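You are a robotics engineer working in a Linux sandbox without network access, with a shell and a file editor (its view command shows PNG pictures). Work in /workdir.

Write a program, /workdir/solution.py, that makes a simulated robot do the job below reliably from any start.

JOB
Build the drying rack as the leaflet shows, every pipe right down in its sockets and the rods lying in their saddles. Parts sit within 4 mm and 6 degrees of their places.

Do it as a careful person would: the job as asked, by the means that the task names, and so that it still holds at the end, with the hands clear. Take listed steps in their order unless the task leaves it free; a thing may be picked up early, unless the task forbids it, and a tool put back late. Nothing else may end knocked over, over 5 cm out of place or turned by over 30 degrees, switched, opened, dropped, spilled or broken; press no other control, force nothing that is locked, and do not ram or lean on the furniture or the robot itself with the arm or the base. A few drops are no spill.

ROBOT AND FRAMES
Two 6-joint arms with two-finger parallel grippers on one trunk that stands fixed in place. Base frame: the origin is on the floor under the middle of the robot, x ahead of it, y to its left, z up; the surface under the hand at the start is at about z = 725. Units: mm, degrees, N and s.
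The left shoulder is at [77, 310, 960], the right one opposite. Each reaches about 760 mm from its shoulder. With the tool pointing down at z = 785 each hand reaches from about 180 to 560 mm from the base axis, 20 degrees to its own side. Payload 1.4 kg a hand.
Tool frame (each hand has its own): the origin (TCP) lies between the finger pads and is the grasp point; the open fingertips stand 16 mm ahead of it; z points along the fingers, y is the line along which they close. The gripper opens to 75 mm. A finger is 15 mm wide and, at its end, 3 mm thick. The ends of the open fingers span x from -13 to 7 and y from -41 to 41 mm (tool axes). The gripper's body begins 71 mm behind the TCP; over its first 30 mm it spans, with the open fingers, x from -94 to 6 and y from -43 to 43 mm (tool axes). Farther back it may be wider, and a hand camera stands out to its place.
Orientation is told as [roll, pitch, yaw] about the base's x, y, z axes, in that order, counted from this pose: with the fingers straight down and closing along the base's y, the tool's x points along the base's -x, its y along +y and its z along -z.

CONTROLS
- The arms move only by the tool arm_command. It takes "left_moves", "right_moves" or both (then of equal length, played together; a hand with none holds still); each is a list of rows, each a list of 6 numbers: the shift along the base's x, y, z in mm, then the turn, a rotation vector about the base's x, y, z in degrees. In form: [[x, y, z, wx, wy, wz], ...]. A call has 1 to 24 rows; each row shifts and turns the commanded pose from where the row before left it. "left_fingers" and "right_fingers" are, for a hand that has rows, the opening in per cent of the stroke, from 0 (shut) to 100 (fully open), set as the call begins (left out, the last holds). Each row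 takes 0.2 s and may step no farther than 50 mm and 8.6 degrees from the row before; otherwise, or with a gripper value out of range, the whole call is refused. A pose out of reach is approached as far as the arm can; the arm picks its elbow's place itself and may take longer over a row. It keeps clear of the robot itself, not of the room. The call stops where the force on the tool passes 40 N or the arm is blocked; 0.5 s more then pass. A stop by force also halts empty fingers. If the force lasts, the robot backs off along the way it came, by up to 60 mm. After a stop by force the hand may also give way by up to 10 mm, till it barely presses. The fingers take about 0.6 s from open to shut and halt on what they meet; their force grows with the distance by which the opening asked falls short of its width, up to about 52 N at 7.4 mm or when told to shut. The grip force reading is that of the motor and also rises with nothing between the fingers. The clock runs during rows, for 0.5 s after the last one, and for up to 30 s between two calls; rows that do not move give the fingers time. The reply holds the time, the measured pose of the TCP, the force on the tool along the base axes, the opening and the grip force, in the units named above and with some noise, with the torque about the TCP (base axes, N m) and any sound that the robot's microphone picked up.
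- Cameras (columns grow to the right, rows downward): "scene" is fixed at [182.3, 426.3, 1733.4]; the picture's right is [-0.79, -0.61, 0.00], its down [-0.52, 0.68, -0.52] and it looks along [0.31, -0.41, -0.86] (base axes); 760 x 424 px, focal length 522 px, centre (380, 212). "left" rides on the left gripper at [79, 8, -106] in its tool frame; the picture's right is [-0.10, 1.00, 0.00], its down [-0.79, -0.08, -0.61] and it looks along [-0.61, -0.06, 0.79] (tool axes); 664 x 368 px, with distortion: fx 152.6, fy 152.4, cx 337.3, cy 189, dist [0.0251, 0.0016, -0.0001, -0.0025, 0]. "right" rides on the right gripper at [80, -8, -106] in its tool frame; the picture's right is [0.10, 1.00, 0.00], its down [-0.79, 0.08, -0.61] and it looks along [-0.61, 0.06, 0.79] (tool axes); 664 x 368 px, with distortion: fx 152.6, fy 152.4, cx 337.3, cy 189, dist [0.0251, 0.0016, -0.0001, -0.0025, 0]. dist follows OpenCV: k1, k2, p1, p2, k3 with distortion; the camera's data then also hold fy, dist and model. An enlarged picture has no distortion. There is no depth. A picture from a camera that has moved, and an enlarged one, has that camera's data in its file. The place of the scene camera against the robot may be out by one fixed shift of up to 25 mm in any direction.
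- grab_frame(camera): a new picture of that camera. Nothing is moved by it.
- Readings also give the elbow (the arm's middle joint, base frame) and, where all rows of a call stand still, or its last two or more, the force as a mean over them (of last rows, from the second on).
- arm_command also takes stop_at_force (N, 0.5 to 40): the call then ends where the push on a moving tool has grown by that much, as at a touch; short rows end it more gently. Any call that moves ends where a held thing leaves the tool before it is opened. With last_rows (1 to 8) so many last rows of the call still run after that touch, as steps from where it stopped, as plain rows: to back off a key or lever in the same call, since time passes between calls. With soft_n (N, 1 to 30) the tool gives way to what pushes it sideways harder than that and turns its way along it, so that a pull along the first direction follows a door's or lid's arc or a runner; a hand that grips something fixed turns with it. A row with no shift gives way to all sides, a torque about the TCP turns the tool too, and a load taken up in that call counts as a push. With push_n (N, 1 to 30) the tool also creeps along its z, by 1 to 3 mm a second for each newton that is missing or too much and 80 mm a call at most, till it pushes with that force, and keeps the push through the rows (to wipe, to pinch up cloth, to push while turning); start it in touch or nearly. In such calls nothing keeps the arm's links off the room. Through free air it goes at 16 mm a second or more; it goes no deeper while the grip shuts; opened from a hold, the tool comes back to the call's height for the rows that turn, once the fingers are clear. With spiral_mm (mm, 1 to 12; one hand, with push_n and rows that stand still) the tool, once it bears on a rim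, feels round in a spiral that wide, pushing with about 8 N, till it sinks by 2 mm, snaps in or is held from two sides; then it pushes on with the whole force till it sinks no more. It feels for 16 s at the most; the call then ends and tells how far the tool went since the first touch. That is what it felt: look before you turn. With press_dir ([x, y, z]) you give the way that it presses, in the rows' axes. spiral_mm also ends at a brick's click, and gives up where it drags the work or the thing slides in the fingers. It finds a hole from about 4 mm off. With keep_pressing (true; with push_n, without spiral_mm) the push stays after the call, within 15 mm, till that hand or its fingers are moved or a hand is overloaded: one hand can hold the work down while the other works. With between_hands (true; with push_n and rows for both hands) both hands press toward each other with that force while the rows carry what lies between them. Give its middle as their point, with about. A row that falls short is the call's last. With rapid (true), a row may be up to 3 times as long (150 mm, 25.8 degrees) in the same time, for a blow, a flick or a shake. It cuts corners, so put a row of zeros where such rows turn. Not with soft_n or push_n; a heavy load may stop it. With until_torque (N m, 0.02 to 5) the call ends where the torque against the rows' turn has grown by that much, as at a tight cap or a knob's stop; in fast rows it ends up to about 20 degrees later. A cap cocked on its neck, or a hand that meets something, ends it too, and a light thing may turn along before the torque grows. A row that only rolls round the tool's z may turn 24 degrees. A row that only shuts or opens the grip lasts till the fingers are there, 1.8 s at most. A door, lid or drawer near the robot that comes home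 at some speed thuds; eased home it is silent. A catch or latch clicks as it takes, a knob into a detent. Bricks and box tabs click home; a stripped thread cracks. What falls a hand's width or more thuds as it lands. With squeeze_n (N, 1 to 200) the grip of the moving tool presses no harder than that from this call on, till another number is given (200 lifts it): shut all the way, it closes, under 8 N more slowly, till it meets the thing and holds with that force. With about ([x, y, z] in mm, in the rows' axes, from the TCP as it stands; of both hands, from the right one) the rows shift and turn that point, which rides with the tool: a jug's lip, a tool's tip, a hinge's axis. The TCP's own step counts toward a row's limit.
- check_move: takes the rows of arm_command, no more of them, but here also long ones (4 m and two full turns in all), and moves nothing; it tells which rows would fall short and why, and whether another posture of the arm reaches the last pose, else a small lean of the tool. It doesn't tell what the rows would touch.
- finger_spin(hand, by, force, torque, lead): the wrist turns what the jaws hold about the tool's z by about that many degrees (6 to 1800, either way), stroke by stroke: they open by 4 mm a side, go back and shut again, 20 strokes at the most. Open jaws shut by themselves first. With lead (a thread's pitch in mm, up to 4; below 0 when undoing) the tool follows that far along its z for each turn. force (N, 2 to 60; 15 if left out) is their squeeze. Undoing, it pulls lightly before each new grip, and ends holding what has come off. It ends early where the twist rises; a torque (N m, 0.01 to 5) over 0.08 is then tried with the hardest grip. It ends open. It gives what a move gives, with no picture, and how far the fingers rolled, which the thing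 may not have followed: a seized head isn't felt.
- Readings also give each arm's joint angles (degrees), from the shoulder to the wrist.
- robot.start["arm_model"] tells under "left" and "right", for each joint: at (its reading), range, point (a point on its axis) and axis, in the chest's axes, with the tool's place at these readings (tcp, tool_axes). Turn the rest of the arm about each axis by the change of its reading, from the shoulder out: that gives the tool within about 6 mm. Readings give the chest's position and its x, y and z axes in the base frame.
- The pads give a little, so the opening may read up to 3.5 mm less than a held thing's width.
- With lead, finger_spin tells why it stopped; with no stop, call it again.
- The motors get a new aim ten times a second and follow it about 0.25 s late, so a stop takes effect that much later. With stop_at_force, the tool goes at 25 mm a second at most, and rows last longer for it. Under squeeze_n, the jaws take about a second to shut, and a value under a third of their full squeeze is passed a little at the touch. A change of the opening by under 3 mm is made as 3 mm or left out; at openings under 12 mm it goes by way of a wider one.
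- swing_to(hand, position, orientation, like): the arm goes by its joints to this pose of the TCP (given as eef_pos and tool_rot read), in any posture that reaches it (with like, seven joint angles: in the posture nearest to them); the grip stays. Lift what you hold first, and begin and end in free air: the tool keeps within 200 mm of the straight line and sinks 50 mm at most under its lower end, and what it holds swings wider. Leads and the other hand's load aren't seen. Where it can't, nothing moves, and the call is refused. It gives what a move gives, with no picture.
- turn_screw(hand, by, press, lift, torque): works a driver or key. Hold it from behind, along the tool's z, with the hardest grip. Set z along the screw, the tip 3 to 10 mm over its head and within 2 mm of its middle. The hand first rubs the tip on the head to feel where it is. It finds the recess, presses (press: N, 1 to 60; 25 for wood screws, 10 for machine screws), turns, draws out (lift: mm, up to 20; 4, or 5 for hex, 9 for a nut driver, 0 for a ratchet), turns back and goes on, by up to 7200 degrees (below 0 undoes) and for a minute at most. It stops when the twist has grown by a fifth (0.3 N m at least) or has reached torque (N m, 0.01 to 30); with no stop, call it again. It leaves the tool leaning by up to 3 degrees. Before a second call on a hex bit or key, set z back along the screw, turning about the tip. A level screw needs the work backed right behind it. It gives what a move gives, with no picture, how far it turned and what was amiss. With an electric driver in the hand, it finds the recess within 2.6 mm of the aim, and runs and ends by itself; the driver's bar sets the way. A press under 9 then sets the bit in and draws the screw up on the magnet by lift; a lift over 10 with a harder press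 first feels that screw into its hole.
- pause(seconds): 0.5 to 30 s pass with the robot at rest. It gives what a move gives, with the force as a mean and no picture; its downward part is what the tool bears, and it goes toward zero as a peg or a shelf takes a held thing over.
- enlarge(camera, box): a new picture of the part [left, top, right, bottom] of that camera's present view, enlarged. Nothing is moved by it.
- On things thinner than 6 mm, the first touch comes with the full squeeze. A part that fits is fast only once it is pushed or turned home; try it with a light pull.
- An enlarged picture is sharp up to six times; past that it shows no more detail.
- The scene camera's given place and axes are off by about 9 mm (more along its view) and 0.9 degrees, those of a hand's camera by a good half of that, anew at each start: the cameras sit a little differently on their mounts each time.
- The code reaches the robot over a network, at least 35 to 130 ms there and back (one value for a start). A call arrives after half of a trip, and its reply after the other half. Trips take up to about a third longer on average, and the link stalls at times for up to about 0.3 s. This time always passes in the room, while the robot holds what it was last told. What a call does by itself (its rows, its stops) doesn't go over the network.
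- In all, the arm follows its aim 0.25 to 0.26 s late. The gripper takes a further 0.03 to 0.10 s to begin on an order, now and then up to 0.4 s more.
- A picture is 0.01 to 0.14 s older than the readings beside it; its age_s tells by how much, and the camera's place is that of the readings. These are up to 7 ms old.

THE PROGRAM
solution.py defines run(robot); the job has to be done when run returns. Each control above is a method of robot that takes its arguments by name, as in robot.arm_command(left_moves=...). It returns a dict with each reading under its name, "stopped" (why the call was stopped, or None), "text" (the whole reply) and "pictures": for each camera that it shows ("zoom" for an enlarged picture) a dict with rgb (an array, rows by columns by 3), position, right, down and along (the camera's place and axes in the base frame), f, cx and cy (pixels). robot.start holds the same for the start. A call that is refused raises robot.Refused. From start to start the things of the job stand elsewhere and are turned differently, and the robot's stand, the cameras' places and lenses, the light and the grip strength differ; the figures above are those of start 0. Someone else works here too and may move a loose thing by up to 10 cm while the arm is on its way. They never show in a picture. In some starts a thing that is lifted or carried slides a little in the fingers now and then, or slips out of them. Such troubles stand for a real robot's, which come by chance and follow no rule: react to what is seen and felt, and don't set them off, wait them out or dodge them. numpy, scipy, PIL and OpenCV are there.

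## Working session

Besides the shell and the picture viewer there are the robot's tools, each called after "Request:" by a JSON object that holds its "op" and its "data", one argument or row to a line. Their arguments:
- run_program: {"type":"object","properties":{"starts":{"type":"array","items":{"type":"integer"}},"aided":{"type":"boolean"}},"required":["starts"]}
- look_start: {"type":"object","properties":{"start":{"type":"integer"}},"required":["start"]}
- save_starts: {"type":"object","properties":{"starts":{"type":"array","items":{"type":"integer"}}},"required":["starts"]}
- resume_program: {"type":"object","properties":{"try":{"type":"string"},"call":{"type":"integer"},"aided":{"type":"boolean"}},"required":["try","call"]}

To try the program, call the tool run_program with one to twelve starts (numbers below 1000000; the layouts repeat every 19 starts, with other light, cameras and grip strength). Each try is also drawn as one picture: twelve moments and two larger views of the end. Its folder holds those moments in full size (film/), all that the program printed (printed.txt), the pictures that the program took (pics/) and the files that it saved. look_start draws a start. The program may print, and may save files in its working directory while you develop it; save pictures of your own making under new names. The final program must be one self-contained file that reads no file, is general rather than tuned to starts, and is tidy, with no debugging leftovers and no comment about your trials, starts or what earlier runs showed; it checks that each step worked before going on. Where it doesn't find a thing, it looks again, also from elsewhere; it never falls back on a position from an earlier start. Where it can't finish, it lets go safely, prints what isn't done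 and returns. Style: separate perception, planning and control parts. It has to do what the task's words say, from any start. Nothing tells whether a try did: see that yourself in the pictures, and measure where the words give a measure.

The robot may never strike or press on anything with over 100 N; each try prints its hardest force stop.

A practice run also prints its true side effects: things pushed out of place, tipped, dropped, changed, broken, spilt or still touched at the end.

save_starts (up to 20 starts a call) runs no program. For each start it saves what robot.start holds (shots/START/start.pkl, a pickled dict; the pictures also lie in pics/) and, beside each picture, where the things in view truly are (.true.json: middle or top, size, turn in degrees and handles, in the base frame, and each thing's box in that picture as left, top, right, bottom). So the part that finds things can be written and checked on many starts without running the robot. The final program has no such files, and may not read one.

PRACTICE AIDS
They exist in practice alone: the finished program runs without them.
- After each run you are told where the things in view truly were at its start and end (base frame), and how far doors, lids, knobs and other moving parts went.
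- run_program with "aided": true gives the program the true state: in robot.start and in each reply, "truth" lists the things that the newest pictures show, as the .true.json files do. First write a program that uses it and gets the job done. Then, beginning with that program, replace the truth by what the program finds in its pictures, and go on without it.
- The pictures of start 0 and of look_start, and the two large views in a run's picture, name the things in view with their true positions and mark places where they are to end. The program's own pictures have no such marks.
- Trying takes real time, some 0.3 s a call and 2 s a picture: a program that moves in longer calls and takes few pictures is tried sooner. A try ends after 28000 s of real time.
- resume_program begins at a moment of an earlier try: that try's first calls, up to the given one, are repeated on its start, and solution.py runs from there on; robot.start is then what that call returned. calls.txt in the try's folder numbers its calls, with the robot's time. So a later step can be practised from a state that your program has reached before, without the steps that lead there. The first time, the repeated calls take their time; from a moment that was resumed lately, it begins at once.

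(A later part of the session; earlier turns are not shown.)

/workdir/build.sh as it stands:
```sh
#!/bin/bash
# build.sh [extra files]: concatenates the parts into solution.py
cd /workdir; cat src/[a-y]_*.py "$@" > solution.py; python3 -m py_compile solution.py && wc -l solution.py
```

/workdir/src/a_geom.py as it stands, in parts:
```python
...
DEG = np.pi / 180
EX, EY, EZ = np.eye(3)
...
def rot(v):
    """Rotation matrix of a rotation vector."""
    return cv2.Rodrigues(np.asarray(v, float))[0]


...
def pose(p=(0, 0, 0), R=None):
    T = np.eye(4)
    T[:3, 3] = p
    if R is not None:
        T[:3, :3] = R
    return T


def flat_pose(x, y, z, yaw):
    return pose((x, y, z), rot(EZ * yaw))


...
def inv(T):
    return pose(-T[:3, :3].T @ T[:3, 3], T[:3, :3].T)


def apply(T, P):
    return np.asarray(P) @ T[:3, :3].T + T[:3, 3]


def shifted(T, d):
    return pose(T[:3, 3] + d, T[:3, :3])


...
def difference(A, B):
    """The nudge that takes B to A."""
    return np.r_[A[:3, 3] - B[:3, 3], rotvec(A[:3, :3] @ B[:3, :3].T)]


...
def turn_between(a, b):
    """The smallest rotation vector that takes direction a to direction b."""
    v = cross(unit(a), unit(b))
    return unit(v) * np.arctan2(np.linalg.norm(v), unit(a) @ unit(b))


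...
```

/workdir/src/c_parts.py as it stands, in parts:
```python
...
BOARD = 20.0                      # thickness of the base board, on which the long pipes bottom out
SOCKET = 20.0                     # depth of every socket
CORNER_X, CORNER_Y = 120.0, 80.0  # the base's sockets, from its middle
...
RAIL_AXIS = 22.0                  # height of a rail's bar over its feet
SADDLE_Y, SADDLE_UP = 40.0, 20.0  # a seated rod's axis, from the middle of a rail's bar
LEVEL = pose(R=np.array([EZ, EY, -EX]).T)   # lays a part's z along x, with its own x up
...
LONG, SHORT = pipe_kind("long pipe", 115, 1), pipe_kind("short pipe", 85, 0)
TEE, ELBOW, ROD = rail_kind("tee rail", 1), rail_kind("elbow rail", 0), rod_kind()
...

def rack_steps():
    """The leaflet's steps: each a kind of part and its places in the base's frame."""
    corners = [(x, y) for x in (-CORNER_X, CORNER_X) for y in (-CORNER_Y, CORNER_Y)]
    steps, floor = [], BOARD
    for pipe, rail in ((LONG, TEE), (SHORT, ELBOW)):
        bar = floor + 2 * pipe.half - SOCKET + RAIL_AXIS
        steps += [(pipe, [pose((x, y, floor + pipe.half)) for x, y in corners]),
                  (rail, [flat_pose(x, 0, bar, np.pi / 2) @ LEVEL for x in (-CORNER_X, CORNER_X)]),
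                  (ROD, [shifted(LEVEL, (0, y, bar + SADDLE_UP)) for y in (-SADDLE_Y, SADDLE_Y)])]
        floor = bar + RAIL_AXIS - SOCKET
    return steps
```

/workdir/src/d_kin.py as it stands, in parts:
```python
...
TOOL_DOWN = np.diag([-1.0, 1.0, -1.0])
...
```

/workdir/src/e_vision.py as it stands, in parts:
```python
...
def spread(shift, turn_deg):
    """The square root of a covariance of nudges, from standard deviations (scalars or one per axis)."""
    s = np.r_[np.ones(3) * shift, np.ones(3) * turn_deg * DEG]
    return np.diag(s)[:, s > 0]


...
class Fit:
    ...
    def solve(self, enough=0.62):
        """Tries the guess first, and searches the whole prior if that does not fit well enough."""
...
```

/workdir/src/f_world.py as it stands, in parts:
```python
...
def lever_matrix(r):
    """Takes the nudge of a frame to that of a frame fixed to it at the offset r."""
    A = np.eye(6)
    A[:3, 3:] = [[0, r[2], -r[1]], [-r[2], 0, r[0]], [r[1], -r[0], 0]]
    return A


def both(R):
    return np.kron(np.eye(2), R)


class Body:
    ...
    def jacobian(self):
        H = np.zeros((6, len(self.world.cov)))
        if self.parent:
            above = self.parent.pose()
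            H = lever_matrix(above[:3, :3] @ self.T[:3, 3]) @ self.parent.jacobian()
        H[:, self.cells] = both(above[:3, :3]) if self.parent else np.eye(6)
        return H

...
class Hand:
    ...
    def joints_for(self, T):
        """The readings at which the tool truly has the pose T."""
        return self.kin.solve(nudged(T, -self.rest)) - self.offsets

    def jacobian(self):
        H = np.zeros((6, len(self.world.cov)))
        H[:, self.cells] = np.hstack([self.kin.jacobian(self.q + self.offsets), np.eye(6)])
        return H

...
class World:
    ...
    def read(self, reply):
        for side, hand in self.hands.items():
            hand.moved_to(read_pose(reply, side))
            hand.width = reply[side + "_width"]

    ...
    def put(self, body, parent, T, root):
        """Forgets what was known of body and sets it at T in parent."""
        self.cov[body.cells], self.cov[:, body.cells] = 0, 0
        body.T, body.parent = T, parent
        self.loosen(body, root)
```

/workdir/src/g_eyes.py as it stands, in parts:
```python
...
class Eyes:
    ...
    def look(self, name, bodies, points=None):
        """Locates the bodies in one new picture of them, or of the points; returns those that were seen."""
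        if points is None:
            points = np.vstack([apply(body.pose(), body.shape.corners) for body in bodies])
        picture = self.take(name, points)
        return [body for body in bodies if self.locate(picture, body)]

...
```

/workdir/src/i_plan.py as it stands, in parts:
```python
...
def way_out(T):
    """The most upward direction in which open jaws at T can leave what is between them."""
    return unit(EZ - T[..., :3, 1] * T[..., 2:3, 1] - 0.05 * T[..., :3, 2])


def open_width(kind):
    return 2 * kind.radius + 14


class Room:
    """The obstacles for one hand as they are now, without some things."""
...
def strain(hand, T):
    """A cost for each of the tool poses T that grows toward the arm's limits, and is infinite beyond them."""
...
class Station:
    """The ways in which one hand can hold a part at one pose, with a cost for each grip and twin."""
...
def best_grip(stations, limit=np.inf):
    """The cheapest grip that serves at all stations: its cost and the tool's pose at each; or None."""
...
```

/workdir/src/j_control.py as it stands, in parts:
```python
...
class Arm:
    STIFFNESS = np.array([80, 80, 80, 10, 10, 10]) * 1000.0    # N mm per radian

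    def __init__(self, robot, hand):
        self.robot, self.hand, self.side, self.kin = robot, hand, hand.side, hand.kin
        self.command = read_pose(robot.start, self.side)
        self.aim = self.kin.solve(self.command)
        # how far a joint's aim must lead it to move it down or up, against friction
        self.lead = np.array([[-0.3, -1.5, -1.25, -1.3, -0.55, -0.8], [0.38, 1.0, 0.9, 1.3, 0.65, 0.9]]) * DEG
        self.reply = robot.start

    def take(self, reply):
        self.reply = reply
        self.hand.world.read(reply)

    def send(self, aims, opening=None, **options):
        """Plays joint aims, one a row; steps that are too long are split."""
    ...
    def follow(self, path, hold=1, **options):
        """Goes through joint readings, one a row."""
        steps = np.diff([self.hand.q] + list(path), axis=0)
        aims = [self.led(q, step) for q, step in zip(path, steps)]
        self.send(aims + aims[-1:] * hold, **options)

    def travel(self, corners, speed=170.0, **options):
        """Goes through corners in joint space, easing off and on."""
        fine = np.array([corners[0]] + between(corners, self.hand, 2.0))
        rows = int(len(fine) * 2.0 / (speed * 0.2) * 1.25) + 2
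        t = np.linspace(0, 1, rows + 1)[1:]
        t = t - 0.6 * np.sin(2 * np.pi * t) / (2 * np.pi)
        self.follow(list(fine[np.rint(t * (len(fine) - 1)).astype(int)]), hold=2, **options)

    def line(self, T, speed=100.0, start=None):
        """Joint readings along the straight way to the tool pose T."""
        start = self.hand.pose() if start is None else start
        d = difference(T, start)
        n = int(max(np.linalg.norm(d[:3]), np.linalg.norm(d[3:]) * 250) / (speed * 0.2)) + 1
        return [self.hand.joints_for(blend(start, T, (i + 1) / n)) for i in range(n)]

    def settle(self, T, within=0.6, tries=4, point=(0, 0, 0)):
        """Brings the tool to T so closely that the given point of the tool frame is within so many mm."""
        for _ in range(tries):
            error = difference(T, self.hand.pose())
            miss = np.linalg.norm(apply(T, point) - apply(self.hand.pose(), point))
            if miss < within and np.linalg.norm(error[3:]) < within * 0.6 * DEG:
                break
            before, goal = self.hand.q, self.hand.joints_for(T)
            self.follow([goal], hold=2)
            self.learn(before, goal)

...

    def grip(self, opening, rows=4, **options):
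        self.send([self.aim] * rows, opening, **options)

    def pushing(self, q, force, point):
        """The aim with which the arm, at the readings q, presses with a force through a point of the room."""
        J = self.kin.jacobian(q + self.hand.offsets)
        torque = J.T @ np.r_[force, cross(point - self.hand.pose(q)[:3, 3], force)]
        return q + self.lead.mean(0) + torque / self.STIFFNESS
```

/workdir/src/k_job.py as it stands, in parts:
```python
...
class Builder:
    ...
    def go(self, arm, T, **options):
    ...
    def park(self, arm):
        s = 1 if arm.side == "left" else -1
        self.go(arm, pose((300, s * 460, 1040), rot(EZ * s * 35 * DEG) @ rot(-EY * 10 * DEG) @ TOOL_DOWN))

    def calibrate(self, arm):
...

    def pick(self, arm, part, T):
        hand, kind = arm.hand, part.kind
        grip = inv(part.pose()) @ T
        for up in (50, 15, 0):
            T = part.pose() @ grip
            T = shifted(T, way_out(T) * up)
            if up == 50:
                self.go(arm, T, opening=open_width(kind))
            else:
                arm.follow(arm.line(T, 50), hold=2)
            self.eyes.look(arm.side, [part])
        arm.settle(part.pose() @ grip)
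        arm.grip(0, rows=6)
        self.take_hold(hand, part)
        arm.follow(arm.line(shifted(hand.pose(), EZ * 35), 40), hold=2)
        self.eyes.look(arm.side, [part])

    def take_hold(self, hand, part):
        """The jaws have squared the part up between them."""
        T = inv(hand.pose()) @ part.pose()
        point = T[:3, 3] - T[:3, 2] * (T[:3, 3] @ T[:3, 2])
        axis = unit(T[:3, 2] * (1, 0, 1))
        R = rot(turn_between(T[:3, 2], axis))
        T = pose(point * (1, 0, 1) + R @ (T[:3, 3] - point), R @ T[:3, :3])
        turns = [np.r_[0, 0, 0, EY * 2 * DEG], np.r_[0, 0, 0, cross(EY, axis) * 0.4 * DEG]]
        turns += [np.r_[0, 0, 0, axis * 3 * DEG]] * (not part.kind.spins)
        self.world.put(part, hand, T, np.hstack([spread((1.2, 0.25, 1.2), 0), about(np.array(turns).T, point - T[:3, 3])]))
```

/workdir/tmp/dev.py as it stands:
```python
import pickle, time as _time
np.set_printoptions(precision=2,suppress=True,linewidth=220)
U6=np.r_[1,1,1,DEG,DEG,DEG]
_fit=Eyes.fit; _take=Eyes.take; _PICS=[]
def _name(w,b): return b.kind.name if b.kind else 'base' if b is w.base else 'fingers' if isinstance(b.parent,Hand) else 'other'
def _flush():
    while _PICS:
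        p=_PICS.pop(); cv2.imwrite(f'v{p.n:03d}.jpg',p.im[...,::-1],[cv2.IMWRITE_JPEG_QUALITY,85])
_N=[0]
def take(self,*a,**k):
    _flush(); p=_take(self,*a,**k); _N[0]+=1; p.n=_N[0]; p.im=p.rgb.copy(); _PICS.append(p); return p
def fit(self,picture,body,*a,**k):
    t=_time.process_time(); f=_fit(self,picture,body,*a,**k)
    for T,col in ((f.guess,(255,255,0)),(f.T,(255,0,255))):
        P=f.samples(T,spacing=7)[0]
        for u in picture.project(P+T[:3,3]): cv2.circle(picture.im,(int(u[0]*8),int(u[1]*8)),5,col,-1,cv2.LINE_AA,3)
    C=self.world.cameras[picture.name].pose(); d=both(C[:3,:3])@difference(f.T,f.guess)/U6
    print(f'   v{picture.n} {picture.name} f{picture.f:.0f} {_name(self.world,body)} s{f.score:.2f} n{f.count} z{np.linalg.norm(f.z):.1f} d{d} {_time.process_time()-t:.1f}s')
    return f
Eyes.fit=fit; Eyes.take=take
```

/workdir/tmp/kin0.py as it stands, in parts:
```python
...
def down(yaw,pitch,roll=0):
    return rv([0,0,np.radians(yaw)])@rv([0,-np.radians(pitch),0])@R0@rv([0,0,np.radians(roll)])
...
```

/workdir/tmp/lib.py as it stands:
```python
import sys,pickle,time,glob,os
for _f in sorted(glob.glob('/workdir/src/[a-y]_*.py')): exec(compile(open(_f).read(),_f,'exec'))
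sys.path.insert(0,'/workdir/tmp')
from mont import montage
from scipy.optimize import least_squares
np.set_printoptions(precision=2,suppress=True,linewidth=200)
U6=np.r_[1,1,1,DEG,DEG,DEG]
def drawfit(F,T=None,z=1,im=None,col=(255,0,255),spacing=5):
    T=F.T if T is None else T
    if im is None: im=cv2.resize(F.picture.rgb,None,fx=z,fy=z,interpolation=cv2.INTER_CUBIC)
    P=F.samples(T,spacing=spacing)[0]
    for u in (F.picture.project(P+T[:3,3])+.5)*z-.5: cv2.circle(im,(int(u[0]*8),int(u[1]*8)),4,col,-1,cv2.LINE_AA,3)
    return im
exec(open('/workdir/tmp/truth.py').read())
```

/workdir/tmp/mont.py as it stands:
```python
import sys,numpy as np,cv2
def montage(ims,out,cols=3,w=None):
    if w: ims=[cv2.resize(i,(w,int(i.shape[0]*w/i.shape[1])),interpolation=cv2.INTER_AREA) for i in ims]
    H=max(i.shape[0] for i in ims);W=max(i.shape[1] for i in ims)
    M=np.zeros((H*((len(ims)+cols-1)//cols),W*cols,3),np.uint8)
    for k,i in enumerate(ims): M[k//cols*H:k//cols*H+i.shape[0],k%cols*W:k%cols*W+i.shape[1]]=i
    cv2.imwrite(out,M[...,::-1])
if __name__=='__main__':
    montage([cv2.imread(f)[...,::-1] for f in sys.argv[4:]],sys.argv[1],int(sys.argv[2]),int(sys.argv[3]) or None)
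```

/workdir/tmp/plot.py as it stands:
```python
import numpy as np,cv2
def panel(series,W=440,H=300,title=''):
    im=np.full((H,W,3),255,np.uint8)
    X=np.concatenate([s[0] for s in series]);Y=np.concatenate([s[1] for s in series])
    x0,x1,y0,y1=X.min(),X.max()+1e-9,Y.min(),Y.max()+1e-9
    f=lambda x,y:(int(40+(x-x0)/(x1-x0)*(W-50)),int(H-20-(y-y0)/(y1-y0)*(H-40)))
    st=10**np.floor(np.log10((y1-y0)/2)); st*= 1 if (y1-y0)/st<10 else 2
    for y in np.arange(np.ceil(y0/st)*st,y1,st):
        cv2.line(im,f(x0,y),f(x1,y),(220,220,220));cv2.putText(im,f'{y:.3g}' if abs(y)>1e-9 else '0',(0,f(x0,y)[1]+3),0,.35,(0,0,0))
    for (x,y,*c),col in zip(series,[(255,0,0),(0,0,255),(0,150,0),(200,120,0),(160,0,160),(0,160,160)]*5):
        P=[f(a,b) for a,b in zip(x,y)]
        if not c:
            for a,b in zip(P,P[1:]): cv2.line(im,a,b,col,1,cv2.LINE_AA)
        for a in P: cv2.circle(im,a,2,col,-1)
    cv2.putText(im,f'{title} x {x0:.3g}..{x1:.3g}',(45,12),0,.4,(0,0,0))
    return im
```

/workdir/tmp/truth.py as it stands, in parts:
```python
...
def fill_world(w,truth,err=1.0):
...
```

View /workdir/tmp/a.png

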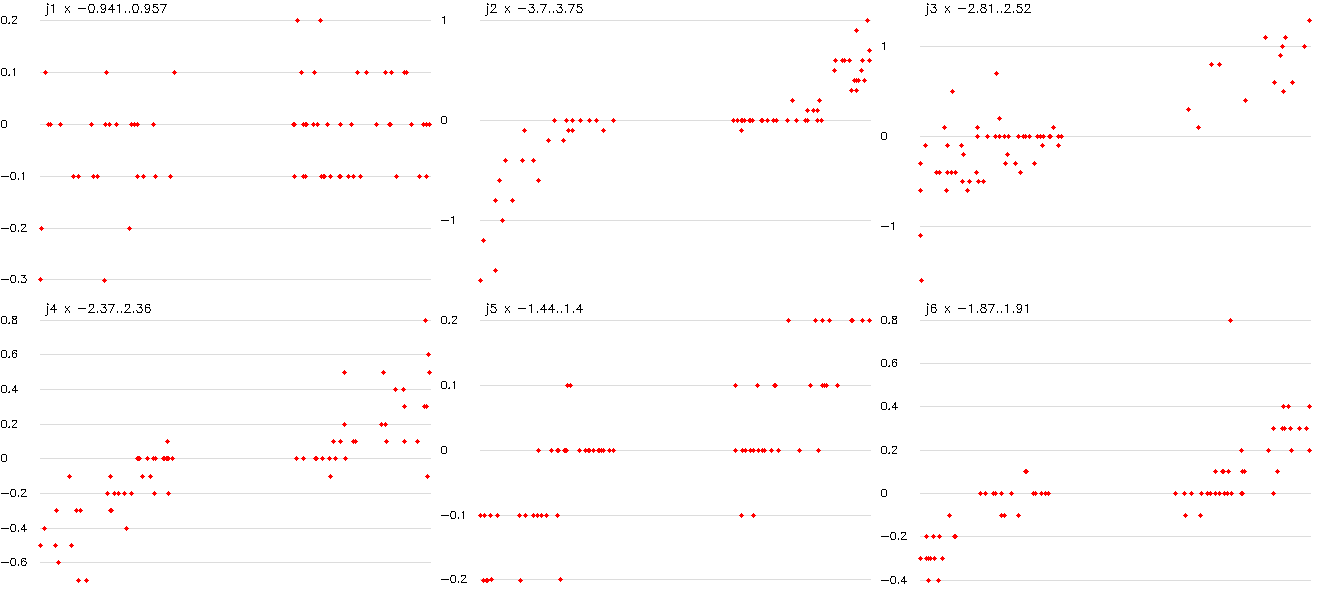

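```bash
cd /workdir
python3 - <<'EOF'
p='src/j_control.py'; s=open(p).read()
a=s.index("    def settle("); b=s.index("    def grip(")
s=s[:a]+'''    def trim(self, T, weights, tries=12):
        """Brings the tool so close to T that its nudge from there, times weights, is shorter than 1.

        Joints stick and then jump, so each try moves only those that are worth it, by a short pulse.
        """
        for _ in range(tries):
            miss = weights @ difference(T, self.hand.pose())
            if np.linalg.norm(miss) < 1:
                return True
            self.pulse(self.cheapest_step(weights @ self.kin.jacobian(self.hand.q + self.hand.offsets), miss))
        return np.linalg.norm(weights @ difference(T, self.hand.pose())) < 1

    def cheapest_step(self, J, miss):
        """The joint step that is expected to leave the least of the miss, given how coarsely each joint steps."""
        effect, best = (J * J).sum(0), (np.inf, None)
        for used in itertools.product((0, 1), repeat=6):
            A = J * used
            step = np.linalg.solve(A.T @ A + np.diag(0.06 * effect + 1e-6), A.T @ miss)
            left = ((miss - A @ step) ** 2).sum() + effect @ (0.06 * step ** 2 + used * self.GRAIN ** 2)
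            if any(used) and left < best[0]:
                best = left, step
        return best[1]

    def pulse(self, step):
        """Moves joints by small steps: the aim leaps past their friction and falls back to where they are to rest."""
        before, up = self.hand.q.copy(), (step > 0).astype(int)
        rest = before + step + self.lead.mean(0)
        size = np.minimum(self.kick[up, range(6)] + np.abs(step) * self.KICK_GAIN, 2.5 * self.kick[up, range(6)])
        leap = rest + np.sign(step) * size
        early = np.r_[leap[0], rest[1:]]
        self.send([early, early, leap, rest, rest])
        short = np.sign(step) * (before + step - self.hand.q)
        self.kick[up, range(6)] += np.clip(0.6 * short, -0.15 * DEG, 0.15 * DEG) * (1 + self.KICK_GAIN)
        self.kick = np.clip(self.kick, 0.5 * self.KICK, 1.8 * self.KICK)

'''+s[b:]
s=s.replace('''    # N mm per radian
''','''    # N mm per radian
    GRAIN = np.array([0.06, 0.25, 0.3, 0.1, 0.05, 0.07]) * DEG  # scatter of a joint's smallest steps
    KICK = np.array([[0.3, 2.3, 1.4, 1.1, 0.7, 1.1]] * 2) * DEG  # the least pulse that moves a joint
    KICK_GAIN = np.array([0.5, 0.4, 0.8, 1.2, 2.0, 1.2])
''')
s=s.replace('''        self.lead = np.array([[-0.3, -1.5, -1.25, -1.3, -0.55, -0.8], [0.38, 1.0, 0.9, 1.3, 0.65, 0.9]]) * DEG
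''','''        self.lead = np.array([[-0.3, -1.5, -1.2, -0.9, -0.5, -0.7], [0.35, 1.1, 0.8, 1.0, 0.6, 0.8]]) * DEG
        self.kick = self.KICK.copy()
''')
open(p,'w').write(s)
EOF
cat > tmp/exp4.py <<'EOF'
LOG=[]
def run(robot):
    B=Builder(robot);w=B.world;rng=np.random.default_rng(1)
    _p=Arm.pulse
    def pulse(a,step):
        b=a.hand.q.copy();k=a.kick.copy();qr=np.array(a.reply[a.side+'_joint angles'])[a.kin.used];_p(a,step)
        LOG.append(dict(side=a.side,step=step,dq=a.hand.q-b,dqr=np.array(a.reply[a.side+'_joint angles'])[a.kin.used]-qr,kick=k,q=b))
    Arm.pulse=pulse
    for rep in range(24):
        side=('left','right')[rep//12];a=B.arms[side];s=1 if side=='left' else -1
        r=rng.uniform(320,620);pitch=np.clip((r-430)/4.2+rng.uniform(0,15),0,60);yaw=rng.uniform(-25,10)*DEG*s
        T=pose((60+r*np.cos(yaw),s*300+r*np.sin(yaw),930),rot(EZ*(yaw+rng.normal()*.2))@rot(-EY*pitch*DEG)@TOOL_DOWN)
        if not np.isfinite(strain(a.hand,T)): print('skip');continue
        a.travel([a.hand.q,a.hand.joints_for(shifted(T,EZ*25))]);a.follow(a.line(T,40),hold=2)
        A=lever_matrix(-EZ*80);W=np.diag(1/np.r_[.4,.4,2.5,1.2*DEG,1.2*DEG,(.3 if rep%2 else 3)*DEG])@A
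        e0=A@difference(a.hand.pose(),T)/U6;n=len(LOG);ok=a.trim(T,W,15);e1=A@difference(a.hand.pose(),T)/U6
        a.take(robot.pause(seconds=1));e2=A@difference(a.hand.pose(),T)/U6
        print(side[0],int(r),int(pitch),ok,len(LOG)-n,e0,e1[:3],(e2-e1)[:3])
    for a in B.arms.values(): print(a.kick/DEG)
    pickle.dump(LOG,open('log.pkl','wb'))
EOF
./build.sh tmp/truth.py tmp/dev.py tmp/exp4.py
```

```text
1350 solution.py
```

Request:
{"op": "run_program", "data": {
  "starts": [9,13],
  "aided": true
}}

```text
start 9: the program ran to its end; ended at 479 s after 282 calls; force stops 0; side effects: none; picture: runs/009_start9/film.png
truly, at the start (base frame, mm): drying rack base middle [483.0, 98.0, 745.0], turned -80.0 degrees; long pipe middle [480.0, 388.0, 794.0], turned -88.0 degrees; long pipe middle [482.0, 332.0, 794.0], turned -88.0 degrees; long pipe middle [540.0, 390.0, 794.0], turned -88.0 degrees; long pipe middle [542.0, 334.0, 794.0], turned -88.0 degrees; tee rail middle [258.0, 374.0, 750.0], turned 9.0 degrees; drying rod middle [480.0, -102.0, 748.0], turned 0.0 degrees; tee rail middle [472.0, 465.0, 750.0], turned 83.0 degrees; drying rod middle [480.0, -142.0, 748.0], turned 0.0 degrees; short pipe middle [360.0, 383.0, 779.0], turned -88.0 degrees; short pipe middle [362.0, 327.0, 779.0], turned -88.0 degrees; short pipe middle [420.0, 386.0, 779.0], turned -88.0 degrees; short pipe middle [422.0, 330.0, 779.0], turned -88.0 degrees; elbow rail middle [471.0, -312.0, 750.0], turned 63.0 degrees; drying rod middle [480.0, -182.0, 748.0], turned 0.0 degrees; elbow rail middle [485.0, -433.0, 750.0], turned -75.0 degrees
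truly, at the end (base frame, mm): drying rack base middle [483.0, 98.0, 745.0], turned -80.0 degrees; long pipe middle [480.0, 388.0, 794.0], turned -88.0 degrees; long pipe middle [482.0, 332.0, 794.0], turned -88.0 degrees; long pipe middle [540.0, 390.0, 794.0], turned -88.0 degrees; long pipe middle [542.0, 334.0, 794.0], turned -88.0 degrees; tee rail middle [258.0, 374.0, 750.0], turned 9.0 degrees; drying rod middle [480.0, -102.0, 748.0], turned 0.0 degrees; tee rail middle [472.0, 465.0, 750.0], turned 83.0 degrees; drying rod middle [480.0, -142.0, 748.0], turned 0.0 degrees; short pipe middle [360.0, 383.0, 779.0], turned -88.0 degrees; short pipe middle [362.0, 327.0, 779.0], turned -88.0 degrees; short pipe middle [420.0, 386.0, 779.0], turned -88.0 degrees; short pipe middle [422.0, 330.0, 779.0], turned -88.0 degrees; elbow rail middle [471.0, -312.0, 750.0], turned 63.0 degrees; drying rod middle [480.0, -182.0, 748.0], turned 0.0 degrees; elbow rail middle [485.0, -433.0, 750.0], turned -75.0 degrees
l 473 24 True 2 [ 0.29  1.96 -1.7   0.18 -0.22  0.11] [ 0.26  0.01 -1.1 ] [0. 0. 0.]
l 413 2 False 15 [ 0.16 -0.56 -2.   -0.02  0.13 -0.03] [-1.45  0.17 -2.1 ] [0. 0. 0.]
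l 484 13 True 6 [-0.96  0.41 -2.7  -0.05  0.38 -0.04] [ 0.02 -0.19  0.6 ] [ 0.1 -0.   0.1]
l 418 9 False 15 [-0.72  1.37 -2.    0.12  0.17  0.34] [0.24 0.91 2.  ] [-0.   0.   0.1]
l 360 0 True 1 [ 0.94  0.39 -0.1  -0.07 -0.19  0.13] [0.11 0.14 0.4 ] [ 0.23 -0.05  0.  ]
l 545 31 True 12 [ 0.18 -1.11 -2.   -0.18  0.1  -0.02] [ 0.25 -0.13 -1.6 ] [0. 0. 0.]
l 608 53 True 1 [-0.63 -1.45  0.3   0.03  0.17 -0.2 ] [0.15 0.26 0.9 ] [0. 0. 0.]
l 368 0 True 1 [ 1.58  0.73 -0.8  -0.1  -0.35 -0.03] [0.32 0.15 0.1 ] [0. 0. 0.]
l 507 29 True 4 [-1.08 -0.2  -2.4  -0.11  0.29  0.08] [0.05 0.22 0.4 ] [0. 0. 0.]
l 331 0 True 13 [ 0.88  1.16 -2.   -0.01 -0.1   0.2 ] [-0.05 -0.21 -1.  ] [ 0.1 -0.1  0.1]
l 512 32 True 2 [-1.2  -0.76 -1.5  -0.15  0.22  0.17] [-0.28  0.08 -0.4 ] [0.2 0.3 0.2]
l 571 41 False 15 [ 0.99 -0.16  1.7  -0.1  -0.25 -0.06] [0.35 0.68 0.3 ] [ 0.  -0.  -0.1]
r 364 0 True 11 [-0.38 -0.76 -2.8  -0.12  0.19  0.04] [0.08 0.28 0.4 ] [0. 0. 0.]
r 377 0 True 6 [ 0.84  0.02 -2.1   0.05 -0.09 -0.08] [ 0.27  0.17 -0.9 ] [0.1 0.1 0.1]
r 576 47 True 5 [ 0.11  0.74  1.8  -0.15 -0.03  0.14] [-0.02  0.05  1.4 ] [0. 0. 0.]
r 402 0 True 3 [-1.32 -0.65 -6.   -0.22  0.54 -0.14] [ 0.29  0.08 -1.5 ] [-0.1  0.1  0. ]
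r 570 37 True 3 [-0.08 -0.89 -2.6   0.01  0.45 -0.34] [-0.2  -0.02 -1.7 ] [-0.  -0.   0.1]
r 561 45 False 15 [-0.18 -1.05 -0.3   0.02  0.1  -0.09] [0.32 0.1  1.8 ] [0. 0. 0.]
r 588 44 True 5 [ 0.39  1.45  1.3  -0.1  -0.36 -0.01] [-0.03 -0.05  2.1 ] [-0.  -0.   0.1]
r 522 35 False 15 [-0.17  1.15  1.1  -0.01 -0.1   0.2 ] [0.1  0.41 2.8 ] [0. 0. 0.]
r 518 24 False 15 [ -3.04   0.32 -11.1    0.12   1.09   0.06] [-0.01  0.75 -2.3 ] [0. 0. 0.]
r 569 34 False 15 [ 0.4   1.21 -1.9   0.19  0.09 -0.26] [-1.28  0.23  1.8 ] [ 0.1 -0.   0.2]
r 432 5 False 15 [-1.29 -0.66 -2.8  -0.07  0.35  0.06] [ 1.69 -0.12  2.7 ] [-0.1  0.   0. ]
r 438 2 False 15 [ -5.89 -30.36 -25.7   -0.55   2.74  -4.1 ] [  1.35 -28.15  -5.4 ] [ 0.1 -0.1  0.1]
[[0.3  1.92 1.4  1.08 0.36 1.03]
 [0.3  2.22 1.4  0.96 0.88 0.77]]
[[0.3  2.3  1.4  0.8  0.35 0.55]
 [0.54 2.31 1.4  0.99 1.19 0.71]]

start 13: the program ran to its end; ended at 456 s after 261 calls; force stops 0; side effects: none; picture: runs/009_start13/film.png
truly, at the start (base frame, mm): drying rack base middle [450.0, 127.0, 745.0], turned 4.0 degrees; long pipe middle [491.0, 364.0, 794.0], turned -90.0 degrees; long pipe middle [491.0, 308.0, 794.0], turned -90.0 degrees; long pipe middle [551.0, 363.0, 794.0], turned -90.0 degrees; long pipe middle [551.0, 307.0, 794.0], turned -90.0 degrees; tee rail middle [480.0, 440.0, 750.0], turned 81.0 degrees; drying rod middle [504.0, -100.0, 748.0], turned 8.0 degrees; tee rail middle [504.0, 546.0, 750.0], turned 92.0 degrees; drying rod middle [510.0, -140.0, 748.0], turned 8.0 degrees; short pipe middle [371.0, 364.0, 779.0], turned -90.0 degrees; short pipe middle [371.0, 308.0, 779.0], turned -90.0 degrees; short pipe middle [431.0, 364.0, 779.0], turned -90.0 degrees; short pipe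 middle [431.0, 308.0, 779.0], turned -90.0 degrees; elbow rail middle [437.0, -422.0, 750.0], turned 93.0 degrees; drying rod middle [515.0, -179.0, 748.0], turned 8.0 degrees; elbow rail middle [477.0, -368.0, 750.0], turned -93.0 degrees
truly, at the end (base frame, mm): drying rack base middle [450.0, 127.0, 745.0], turned 4.0 degrees; long pipe middle [491.0, 364.0, 794.0], turned -90.0 degrees; long pipe middle [491.0, 308.0, 794.0], turned -90.0 degrees; long pipe middle [551.0, 363.0, 794.0], turned -90.0 degrees; long pipe middle [551.0, 307.0, 794.0], turned -90.0 degrees; tee rail middle [480.0, 440.0, 750.0], turned 81.0 degrees; drying rod middle [504.0, -100.0, 748.0], turned 8.0 degrees; tee rail middle [504.0, 546.0, 750.0], turned 92.0 degrees; drying rod middle [510.0, -140.0, 748.0], turned 8.0 degrees; short pipe middle [371.0, 364.0, 779.0], turned -90.0 degrees; short pipe middle [371.0, 308.0, 779.0], turned -90.0 degrees; short pipe middle [431.0, 364.0, 779.0], turned -90.0 degrees; short pipe middle [431.0, 308.0, 779.0], turned -90.0 degrees; elbow rail middle [437.0, -422.0, 750.0], turned 93.0 degrees; drying rod middle [515.0, -179.0, 748.0], turned 8.0 degrees; elbow rail middle [477.0, -368.0, 750.0], turned -93.0 degrees
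l 473 24 True 6 [-1.88  1.84 -2.5   0.17  0.4   0.15] [-0.3  -0.06 -1.1 ] [-0.12  0.08  0.  ]
l 413 2 True 5 [ 1.32 -0.57 -3.1  -0.1   0.01 -0.33] [-0.2   0.18  1.4 ] [-0.1  0.1  0. ]
l 484 13 False 15 [ 0.19 -0.   -3.9  -0.13  0.26  0.14] [-0.65 -0.29 -0.5 ] [0. 0. 0.]
l 418 9 True 12 [ 0.9   0.61 -2.    0.01  0.09 -0.07] [ 0.33 -0.    0.7 ] [-0.   0.   0.1]
l 360 0 True 5 [ 0.1   0.87 -2.4   0.13  0.06 -0.27] [ 0.18 -0.15 -1.9 ] [0. 0. 0.]
l 545 31 True 5 [-1.14 -0.37 -4.4  -0.01  0.11 -0.12] [ 0.18  0.01 -1.5 ] [-0.  -0.1 -0. ]
l 608 53 True 2 [-0.77 -0.07  1.8   0.02 -0.24  0.38] [0.14 0.01 1.2 ] [ 0.1 -0.   0.1]
l 368 0 True 4 [ 0.58 -1.17 -0.7  -0.1  -0.35 -0.33] [-0.02  0.2  -0.2 ] [0.1 0.  0. ]
l 507 29 True 3 [-0.68 -0.73 -0.7   0.09  0.   -0.32] [-0.03 -0.01  0.1 ] [-0.1  0.   0. ]
l 331 0 True 14 [ 1.03  0.68 -2.4   0.08 -0.21  0.1 ] [ 0.13 -0.02 -1.5 ] [0. 0. 0.]
l 512 32 True 5 [ 0.8  -0.44  0.5   0.15 -0.21 -0.02] [ 0.23 -0.09  1.3 ] [0. 0. 0.]
l 571 41 False 15 [-0.28  0.67  0.7  -0.01 -0.06  0.21] [-0.44 -0.14  1.3 ] [0. 0. 0.]
r 364 0 True 15 [ 0.88 -0.72 -1.4  -0.08 -0.21 -0.06] [-0.06 -0.13 -0.7 ] [0.14 0.01 0.  ]
r 377 0 True 3 [ 1.2  -0.21 -1.3  -0.04 -0.14 -0.28] [-0.18 -0.16 -0.9 ] [0. 0. 0.]
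r 576 47 True 5 [ 0.97  1.61  1.6  -0.03 -0.29  0.46] [-0.1  0.2  1.8] [ 0.1 -0.   0.2]
r 402 0 True 15 [ 1.53 -1.14 -1.6  -0.21 -0.07 -0.24] [-0.15  0.16 -0.7 ] [ 0.1 -0.  -0. ]
r 570 37 True 6 [ 1.11 -0.86  2.2   0.1  -0.26 -0.27] [ 0.19 -0.06  2.1 ] [ 0.1 -0.2  0.1]
r 561 45 True 10 [ 0.89 -1.45  0.4  -0.27 -0.1  -0.15] [-0.08  0.25  0.9 ] [-0.  -0.   0.1]
r 588 44 True 2 [ 1.04  0.83  0.9  -0.04 -0.25  0.06] [0.07 0.08 0.7 ] [ 0.1 -0.   0.1]
r 522 35 True 4 [-0.11  1.36 -0.1   0.    0.    0.4 ] [0.2  0.11 0.3 ] [0. 0. 0.]
r 518 24 True 7 [-0.05 -0.53 -2.   -0.06  0.09  0.24] [ 0.18  0.2  -1.4 ] [0. 0. 0.]
r 569 34 True 12 [ 0.07  0.34 -1.4  -0.08  0.04 -0.03] [ 0.24  0.16 -1.1 ] [0.1 0.1 0.1]
r 432 5 True 4 [ 1.22 -0.06 -2.2  -0.07 -0.16 -0.35] [-0.03 -0.35 -0.8 ] [-0.  -0.   0.1]
r 438 2 False 15 [  8.12 -27.88 -12.1    0.08  -0.85  -4.02] [  2.68 -27.87  -5.5 ] [-0.09 -0.35  0.  ]
[[0.3  1.99 1.4  0.81 1.22 0.82]
 [0.3  2.34 1.4  1.07 0.51 0.58]]
[[0.3  2.35 1.4  1.   1.03 1.32]
 [0.54 2.09 1.4  0.55 0.56 0.55]]
```

```bash
cd /workdir/tmp; cat > t6.py <<'EOF'
from lib import *
from plot import panel
import sys
L=sum([pickle.load(open(f,'rb'))[:-15] for f in sys.argv[1:]],[])
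S=np.array([l['step'] for l in L])/DEG;D=np.array([l['dq'] for l in L])/DEG;Dr=np.array([l['dqr'] for l in L])/DEG*DEG
K=np.array([l['kick'][(l['step']>0).astype(int),range(6)] for l in L])/DEG
side=np.array([l['side']=='left' for l in L])
amp=np.sign(S)*np.minimum(K+np.abs(S)*Arm.KICK_GAIN,2.5*K)+S
Y=D.copy();Y[:,1:4]=Dr[:,1:4]+np.random.uniform(-.02,.02,(len(L),3))
montage([panel([(amp[m,j],Y[m,j],1) for m in (side,~side)],title=f'j{j+1} amp') for j in range(6)]+[panel([(S[m,j],Y[m,j],1) for m in (side,~side)],title=f'j{j+1} step') for j in range(6)],'a.png',3)
for j in range(6):
    z=S[:,j]==0;print(j,z.mean(),[ (D[z&m,j].mean().round(3),D[z&m,j].std().round(3)) for m in (side,~side)])
EOF
python3 t6.py ../runs/009_start*/log.pkl
```

```text
0 1.0 [(np.float64(0.004), np.float64(0.047)), (np.float64(0.003), np.float64(0.046))]
1 0.9132791327913279 [(np.float64(-0.006), np.float64(0.048)), (np.float64(-0.003), np.float64(0.064))]
2 1.0 [(np.float64(0.037), np.float64(0.201)), (np.float64(0.014), np.float64(0.163))]
3 0.7804878048780488 [(np.float64(-0.019), np.float64(0.101)), (np.float64(-0.008), np.float64(0.096))]
4 0.5907859078590786 [(np.float64(0.0), np.float64(0.047)), (np.float64(-0.003), np.float64(0.051))]
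5 0.3143631436314363 [(np.float64(-0.004), np.float64(0.04)), (np.float64(0.006), np.float64(0.042))]
```

View /workdir/tmp/a.png

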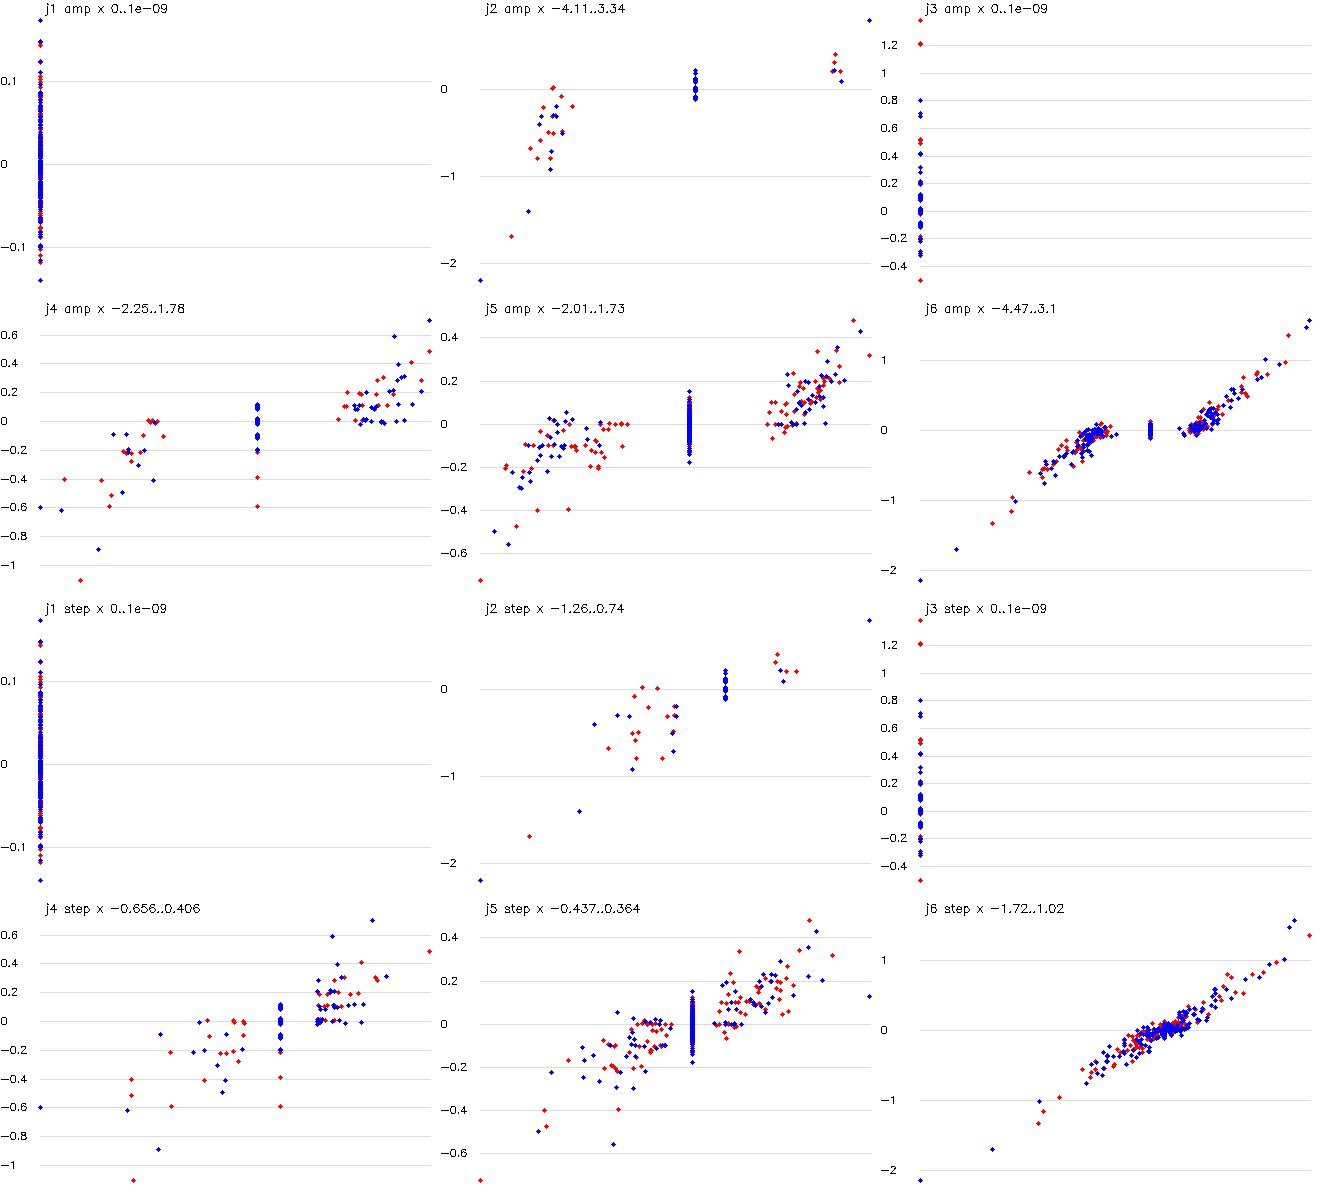

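```bash
cd /workdir; python3 - <<'EOF'
p='src/j_control.py'; s=open(p).read()
s=s.replace("GRAIN = np.array([0.06, 0.25, 0.3, 0.1, 0.05, 0.07]) * DEG  # scatter","GRAIN = np.array([0.1, 0.14, 0.25, 0.04, 0.03, 0.06]) * DEG  # scatter")
s=s.replace("""        short = np.sign(step) * (before + step - self.hand.q)
        self.kick[up, range(6)] += np.clip(0.6 * short, -0.15 * DEG, 0.15 * DEG) * (1 + self.KICK_GAIN)
        self.kick = np.clip(self.kick, 0.5 * self.KICK, 1.8 * self.KICK)
""","""        short = np.sign(step) * (before + step - self.hand.q)
        self.kick[up, range(6)] += np.clip(0.35 * short, -0.07 * DEG, 0.07 * DEG) * (1 + self.KICK_GAIN)
        self.kick = np.clip(self.kick, 0.75 * self.KICK, 1.4 * self.KICK)
""")
s=s.replace("[[0.3, 2.3, 1.4, 1.1, 0.7, 1.1]] * 2","[[0.3, 2.2, 1.4, 1.05, 0.8, 0.9]] * 2")
s=s.replace("KICK_GAIN = np.array([0.5, 0.4, 0.8, 1.2, 2.0, 1.2])","KICK_GAIN = np.array([0.5, 0.3, 0.8, 0.7, 1.3, 0.8])")
s=s.replace("        early = np.r_[leap[0], rest[1:]]\n        self.send([early, early, leap, rest, rest])","        early = np.r_[leap[0], rest[1:]]\n        self.send([early] * (2 if step[0] else 1) + [leap, rest, rest])")
s=s.replace('''    def grip(self''','''    def dip(self, angle):
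        """Lowers or raises the tool by the shoulder joint alone, which makes its way exactly known."""
        aims = np.tile(self.aim, (5, 1))
        aims[:, 1] = self.hand.q[1] + self.lead[int(angle > 0), 1] + angle * np.array([0.3, 0.65, 1, 1, 1])
        self.send(list(aims))

    def grip(self''')
open(p,'w').write(s)

p='src/c_parts.py'; s=open(p).read()
a=s.index("def rack_steps")
s=s[:a]+'''class Place:
    """Where a part belongs, in the base's frame: its pose, the points at which it enters what carries it,
    the places of those carriers (None is the base), and how deep it goes in."""

    def __init__(self, kind, T, mouths, carriers, depth):
        self.kind, self.T, self.mouths, self.carriers, self.depth = kind, T, np.array(mouths, float), carriers, depth
        self.part = None


def rack_steps():
    """The leaflet's steps, each a list of places."""
    xs, ys = (-CORNER_X, CORNER_X), (-CORNER_Y, CORNER_Y)
    steps, floor, rails = [], BOARD, {x: None for x in xs}
    for pipe, rail in ((LONG, TEE), (SHORT, ELBOW)):
        top = floor + 2 * pipe.half
        bar = top - SOCKET + RAIL_AXIS
        pipes = {(x, y): Place(pipe, pose((x, y, floor + pipe.half)), [(x, y, floor + SOCKET)], [rails[x]], SOCKET)
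                 for x in xs for y in ys}
        rails = {x: Place(rail, flat_pose(x, 0, bar, np.pi / 2) @ LEVEL, [(x, y, top) for y in ys],
                          [pipes[x, y] for y in ys], SOCKET) for x in xs}
        rods = [Place(ROD, shifted(LEVEL, (0, y, bar + SADDLE_UP)), [(x, y, bar + 28) for x in xs], list(rails.values()), 15)
                for y in (-SADDLE_Y, SADDLE_Y)]
        steps += [list(pipes.values()), list(rails.values()), rods]
        floor = bar + RAIL_AXIS - SOCKET
    return steps


'''
open(p,'w').write(s)

p='src/k_job.py'; s=open(p).read()
a=s.index("    def pick("); b=s.index("    def take_hold(")
s=s[:a]+'''    def pick(self, arm, part, T):
        hand, kind = arm.hand, part.kind
        grip = inv(part.pose()) @ T
        self.go(arm, shifted(T, way_out(T) * 50), opening=open_width(kind))
        self.eyes.look(arm.side, [part])
        T = part.pose() @ grip
        arm.follow(arm.line(shifted(T, way_out(T) * 22), 50), hold=2)
        self.eyes.look(arm.side, [part])
        T = part.pose() @ grip
        arm.follow(arm.line(T, 40), hold=2)
        arm.trim(T, np.diag(1 / np.array([3, 1.0, 3, 2 * DEG, 3 * DEG, 2 * DEG])) @ both(T[:3, :3].T), 5)
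        arm.grip(0, rows=6)
        self.take_hold(hand, part)
        arm.follow(arm.line(shifted(hand.pose(), EZ * 35), 40), hold=2)
        self.eyes.look(arm.side, [part])

'''+s[b:]
s+='''    def mouths(self, place):
        """Where the sockets or saddles of a place now are, in the room."""
        frames = [c.part.pose() @ inv(c.home) if c else self.world.base.pose() for c in place.carriers]
        return np.array([apply(T, mouth) for T, mouth in zip(frames, place.mouths)])

    def seat(self, place):
        """The pose that the part of a place is to have, given where its carriers now are."""
        base, mouths = self.world.base.pose(), self.mouths(place)
        drawn = apply(base, place.mouths)
        R = rot(turn_between(drawn[1] - drawn[0], mouths[1] - mouths[0])) if len(mouths) > 1 else np.eye(3)
        return pose(mouths.mean(0), R) @ pose(-drawn.mean(0)) @ base @ place.home

    def carriers(self, place):
        return [c.part for c in place.carriers if c]

    def look_at_joint(self, name, part, place):
        """Locates the base, the carriers and the held part in a picture of where they meet."""
        around = np.array(list(itertools.product((-35, 35), (-35, 35), (-25, 25))))
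        points = np.vstack([(self.mouths(place)[:, None] + around).reshape(-1, 3), apply(part.pose(), part.shape.corners)])
        return self.eyes.look(name, [self.world.base] + self.carriers(place) + [part], points)

    def tool_for(self, part, place, up):
        return shifted(self.seat(place) @ inv(part.T), EZ * up)

    def gaps(self, part, place):
        """From each mouth to the point of the part that is to enter it."""
        feet = apply(part.pose() @ inv(place.home), place.mouths - EZ * place.depth)
        return feet - self.mouths(place)

    def hover(self, arm, part, place, height, aside=np.zeros(3)):
        """The tool's pose from which the shoulder joint alone lowers the part into its mouths, the weights of
        a miss from there, and that joint's turn per mm down."""
        hand, mouths = arm.hand, self.mouths(place)
        entry = shifted(self.tool_for(part, place, place.depth - 0.5), aside)
        q = hand.joints_for(entry)
        shoulder = arm.kin.jacobian(q + hand.offsets)[:, 1]
        middle = lever_matrix(mouths.mean(0) - entry[:3, 3])
        rate = -1 / (middle[2] @ shoulder)
        landed = np.eye(6) + np.outer(shoulder, middle[2]) * rate
        rows = [lever_matrix(m - entry[:3, 3])[:2] @ landed / (0.4 * len(mouths) ** 0.5) for m in mouths]
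        rows += [landed[3:5] / (1.2 * DEG), middle[2:3] / (0.7 * height)]
        q[1] -= rate * (height + 0.5)
        return hand.pose(q), np.vstack(rows), rate


'''
open(p,'w').write(s)
EOF
cat > tmp/exp5.py <<'EOF'
LOG=[]
def run(robot):
    B=Builder(robot);w=B.world;fill_world(w,robot.start['truth']);rng=np.random.default_rng(2)
    L,R=B.arms['left'],B.arms['right']
    B.park(R);B.eyes.look('scene',[w.base]);B.calibrate(L)
    S=rack_steps()
    rail=min(S[1],key=lambda p:-(w.base.T@p.T)[1,3]*2+(w.base.T@p.T)[0,3])
    short=[p for p in S[3] if p.carriers[0] is rail]
    el=[p for p in S[4] if short[0] in p.carriers]
    try:
      for place,N in zip(sorted(rail.carriers,key=lambda p:-(w.base.T@p.T)[0,3])+[rail]+short[:1],(12,1,16,12)):
        best=None;kind=place.kind
        for b in [b for b in w.things if b.kind is kind and b.parent is None]:
            room=Room(w,'left',[b]);r=best_grip([Station(room,kind,b.pose()),Station(room,kind,w.base.T@place.T)],best[0] if best else np.inf)
            if r:best=(r[0],r[1],b)
        c,(A,Z),part=best;print('PLAN',kind.name,c,'lean',np.degrees(np.arccos(-Z[2,2])),inv(A)@part.pose()[:,3])
        place.home=inv(w.base.pose())@Z@inv(A)@part.pose()
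        B.pick(L,part,A);print('width',L.hand.width)
        B.go(L,B.tool_for(part,place,45));B.look_at_joint('left',part,place)
        for k in range(N+6):
            aside=np.r_[rng.uniform(-1,1,2)*1.8,0]*(0<k<N-1)
            T,W,rate=B.hover(L,part,place,3,aside)
            if k==0 or entered:
                L.follow(L.line(B.tool_for(part,place,40),40),hold=1);L.follow(L.line(T,30),hold=2)
            B.look_at_joint('left',part,place)
            T,W,rate=B.hover(L,part,place,3,aside);n=L.reply['time_s'];ok=L.trim(T,W*(1 if not aside.any() else .5),8);n=L.reply['time_s']-n
            B.look_at_joint('left',part,place)
            g=B.gaps(part,place);sh=L.kin.jacobian(L.hand.q+L.hand.offsets)[:,1]
            land=np.array([x+(lever_matrix(m-L.hand.pose()[:3,3])@sh)[:3]*rate*(x[2]+.5) for x,m in zip(g,B.mouths(place))])
            L.dip(rate*(g[:,2].mean()+9));g2=B.gaps(part,place);entered=g2[:,2].max()<-3
            print('TRY',kind.name,k,ok,round(n),'h',g[:,2],'land',land[:,:2].ravel(),'->',g2.ravel(),'IN' if entered else 'RIM',L.reply['left_force'])
            if entered and k>=N-1: break
            if not entered: L.dip(-rate*(3-g2[:,2].mean()))
        L.follow(L.line(B.tool_for(part,place,-1),25),hold=1);print('down',B.gaps(part,place).ravel(),L.reply['left_force'])
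        for F in (5,10):
            L.send([L.pushing(L.hand.q,-EZ*F,B.mouths(place).mean(0))]*4);print(F,B.gaps(part,place).ravel(),L.reply['left_force'])
        L.send([L.pushing(L.hand.q,-EZ*1,B.mouths(place).mean(0))]*3);print('relax',B.gaps(part,place).ravel())
        L.grip(open_width(kind));w.put(part,w.base,inv(w.base.pose())@B.seat(place),spread((.6,.6,2),(.6,.6,0 if kind.spins else .5)));place.part=part
        T=L.hand.pose();L.follow(L.line(shifted(T,way_out(T)*50),50),hold=2)
        B.eyes.look('left',[w.base,part]);B.eyes.look('scene',[w.base,part]);print('final',difference(part.T,place.home)/U6)
    finally:
        _flush()
EOF
./build.sh tmp/truth.py tmp/dev.py tmp/exp5.py
```

```text
1436 solution.py
```

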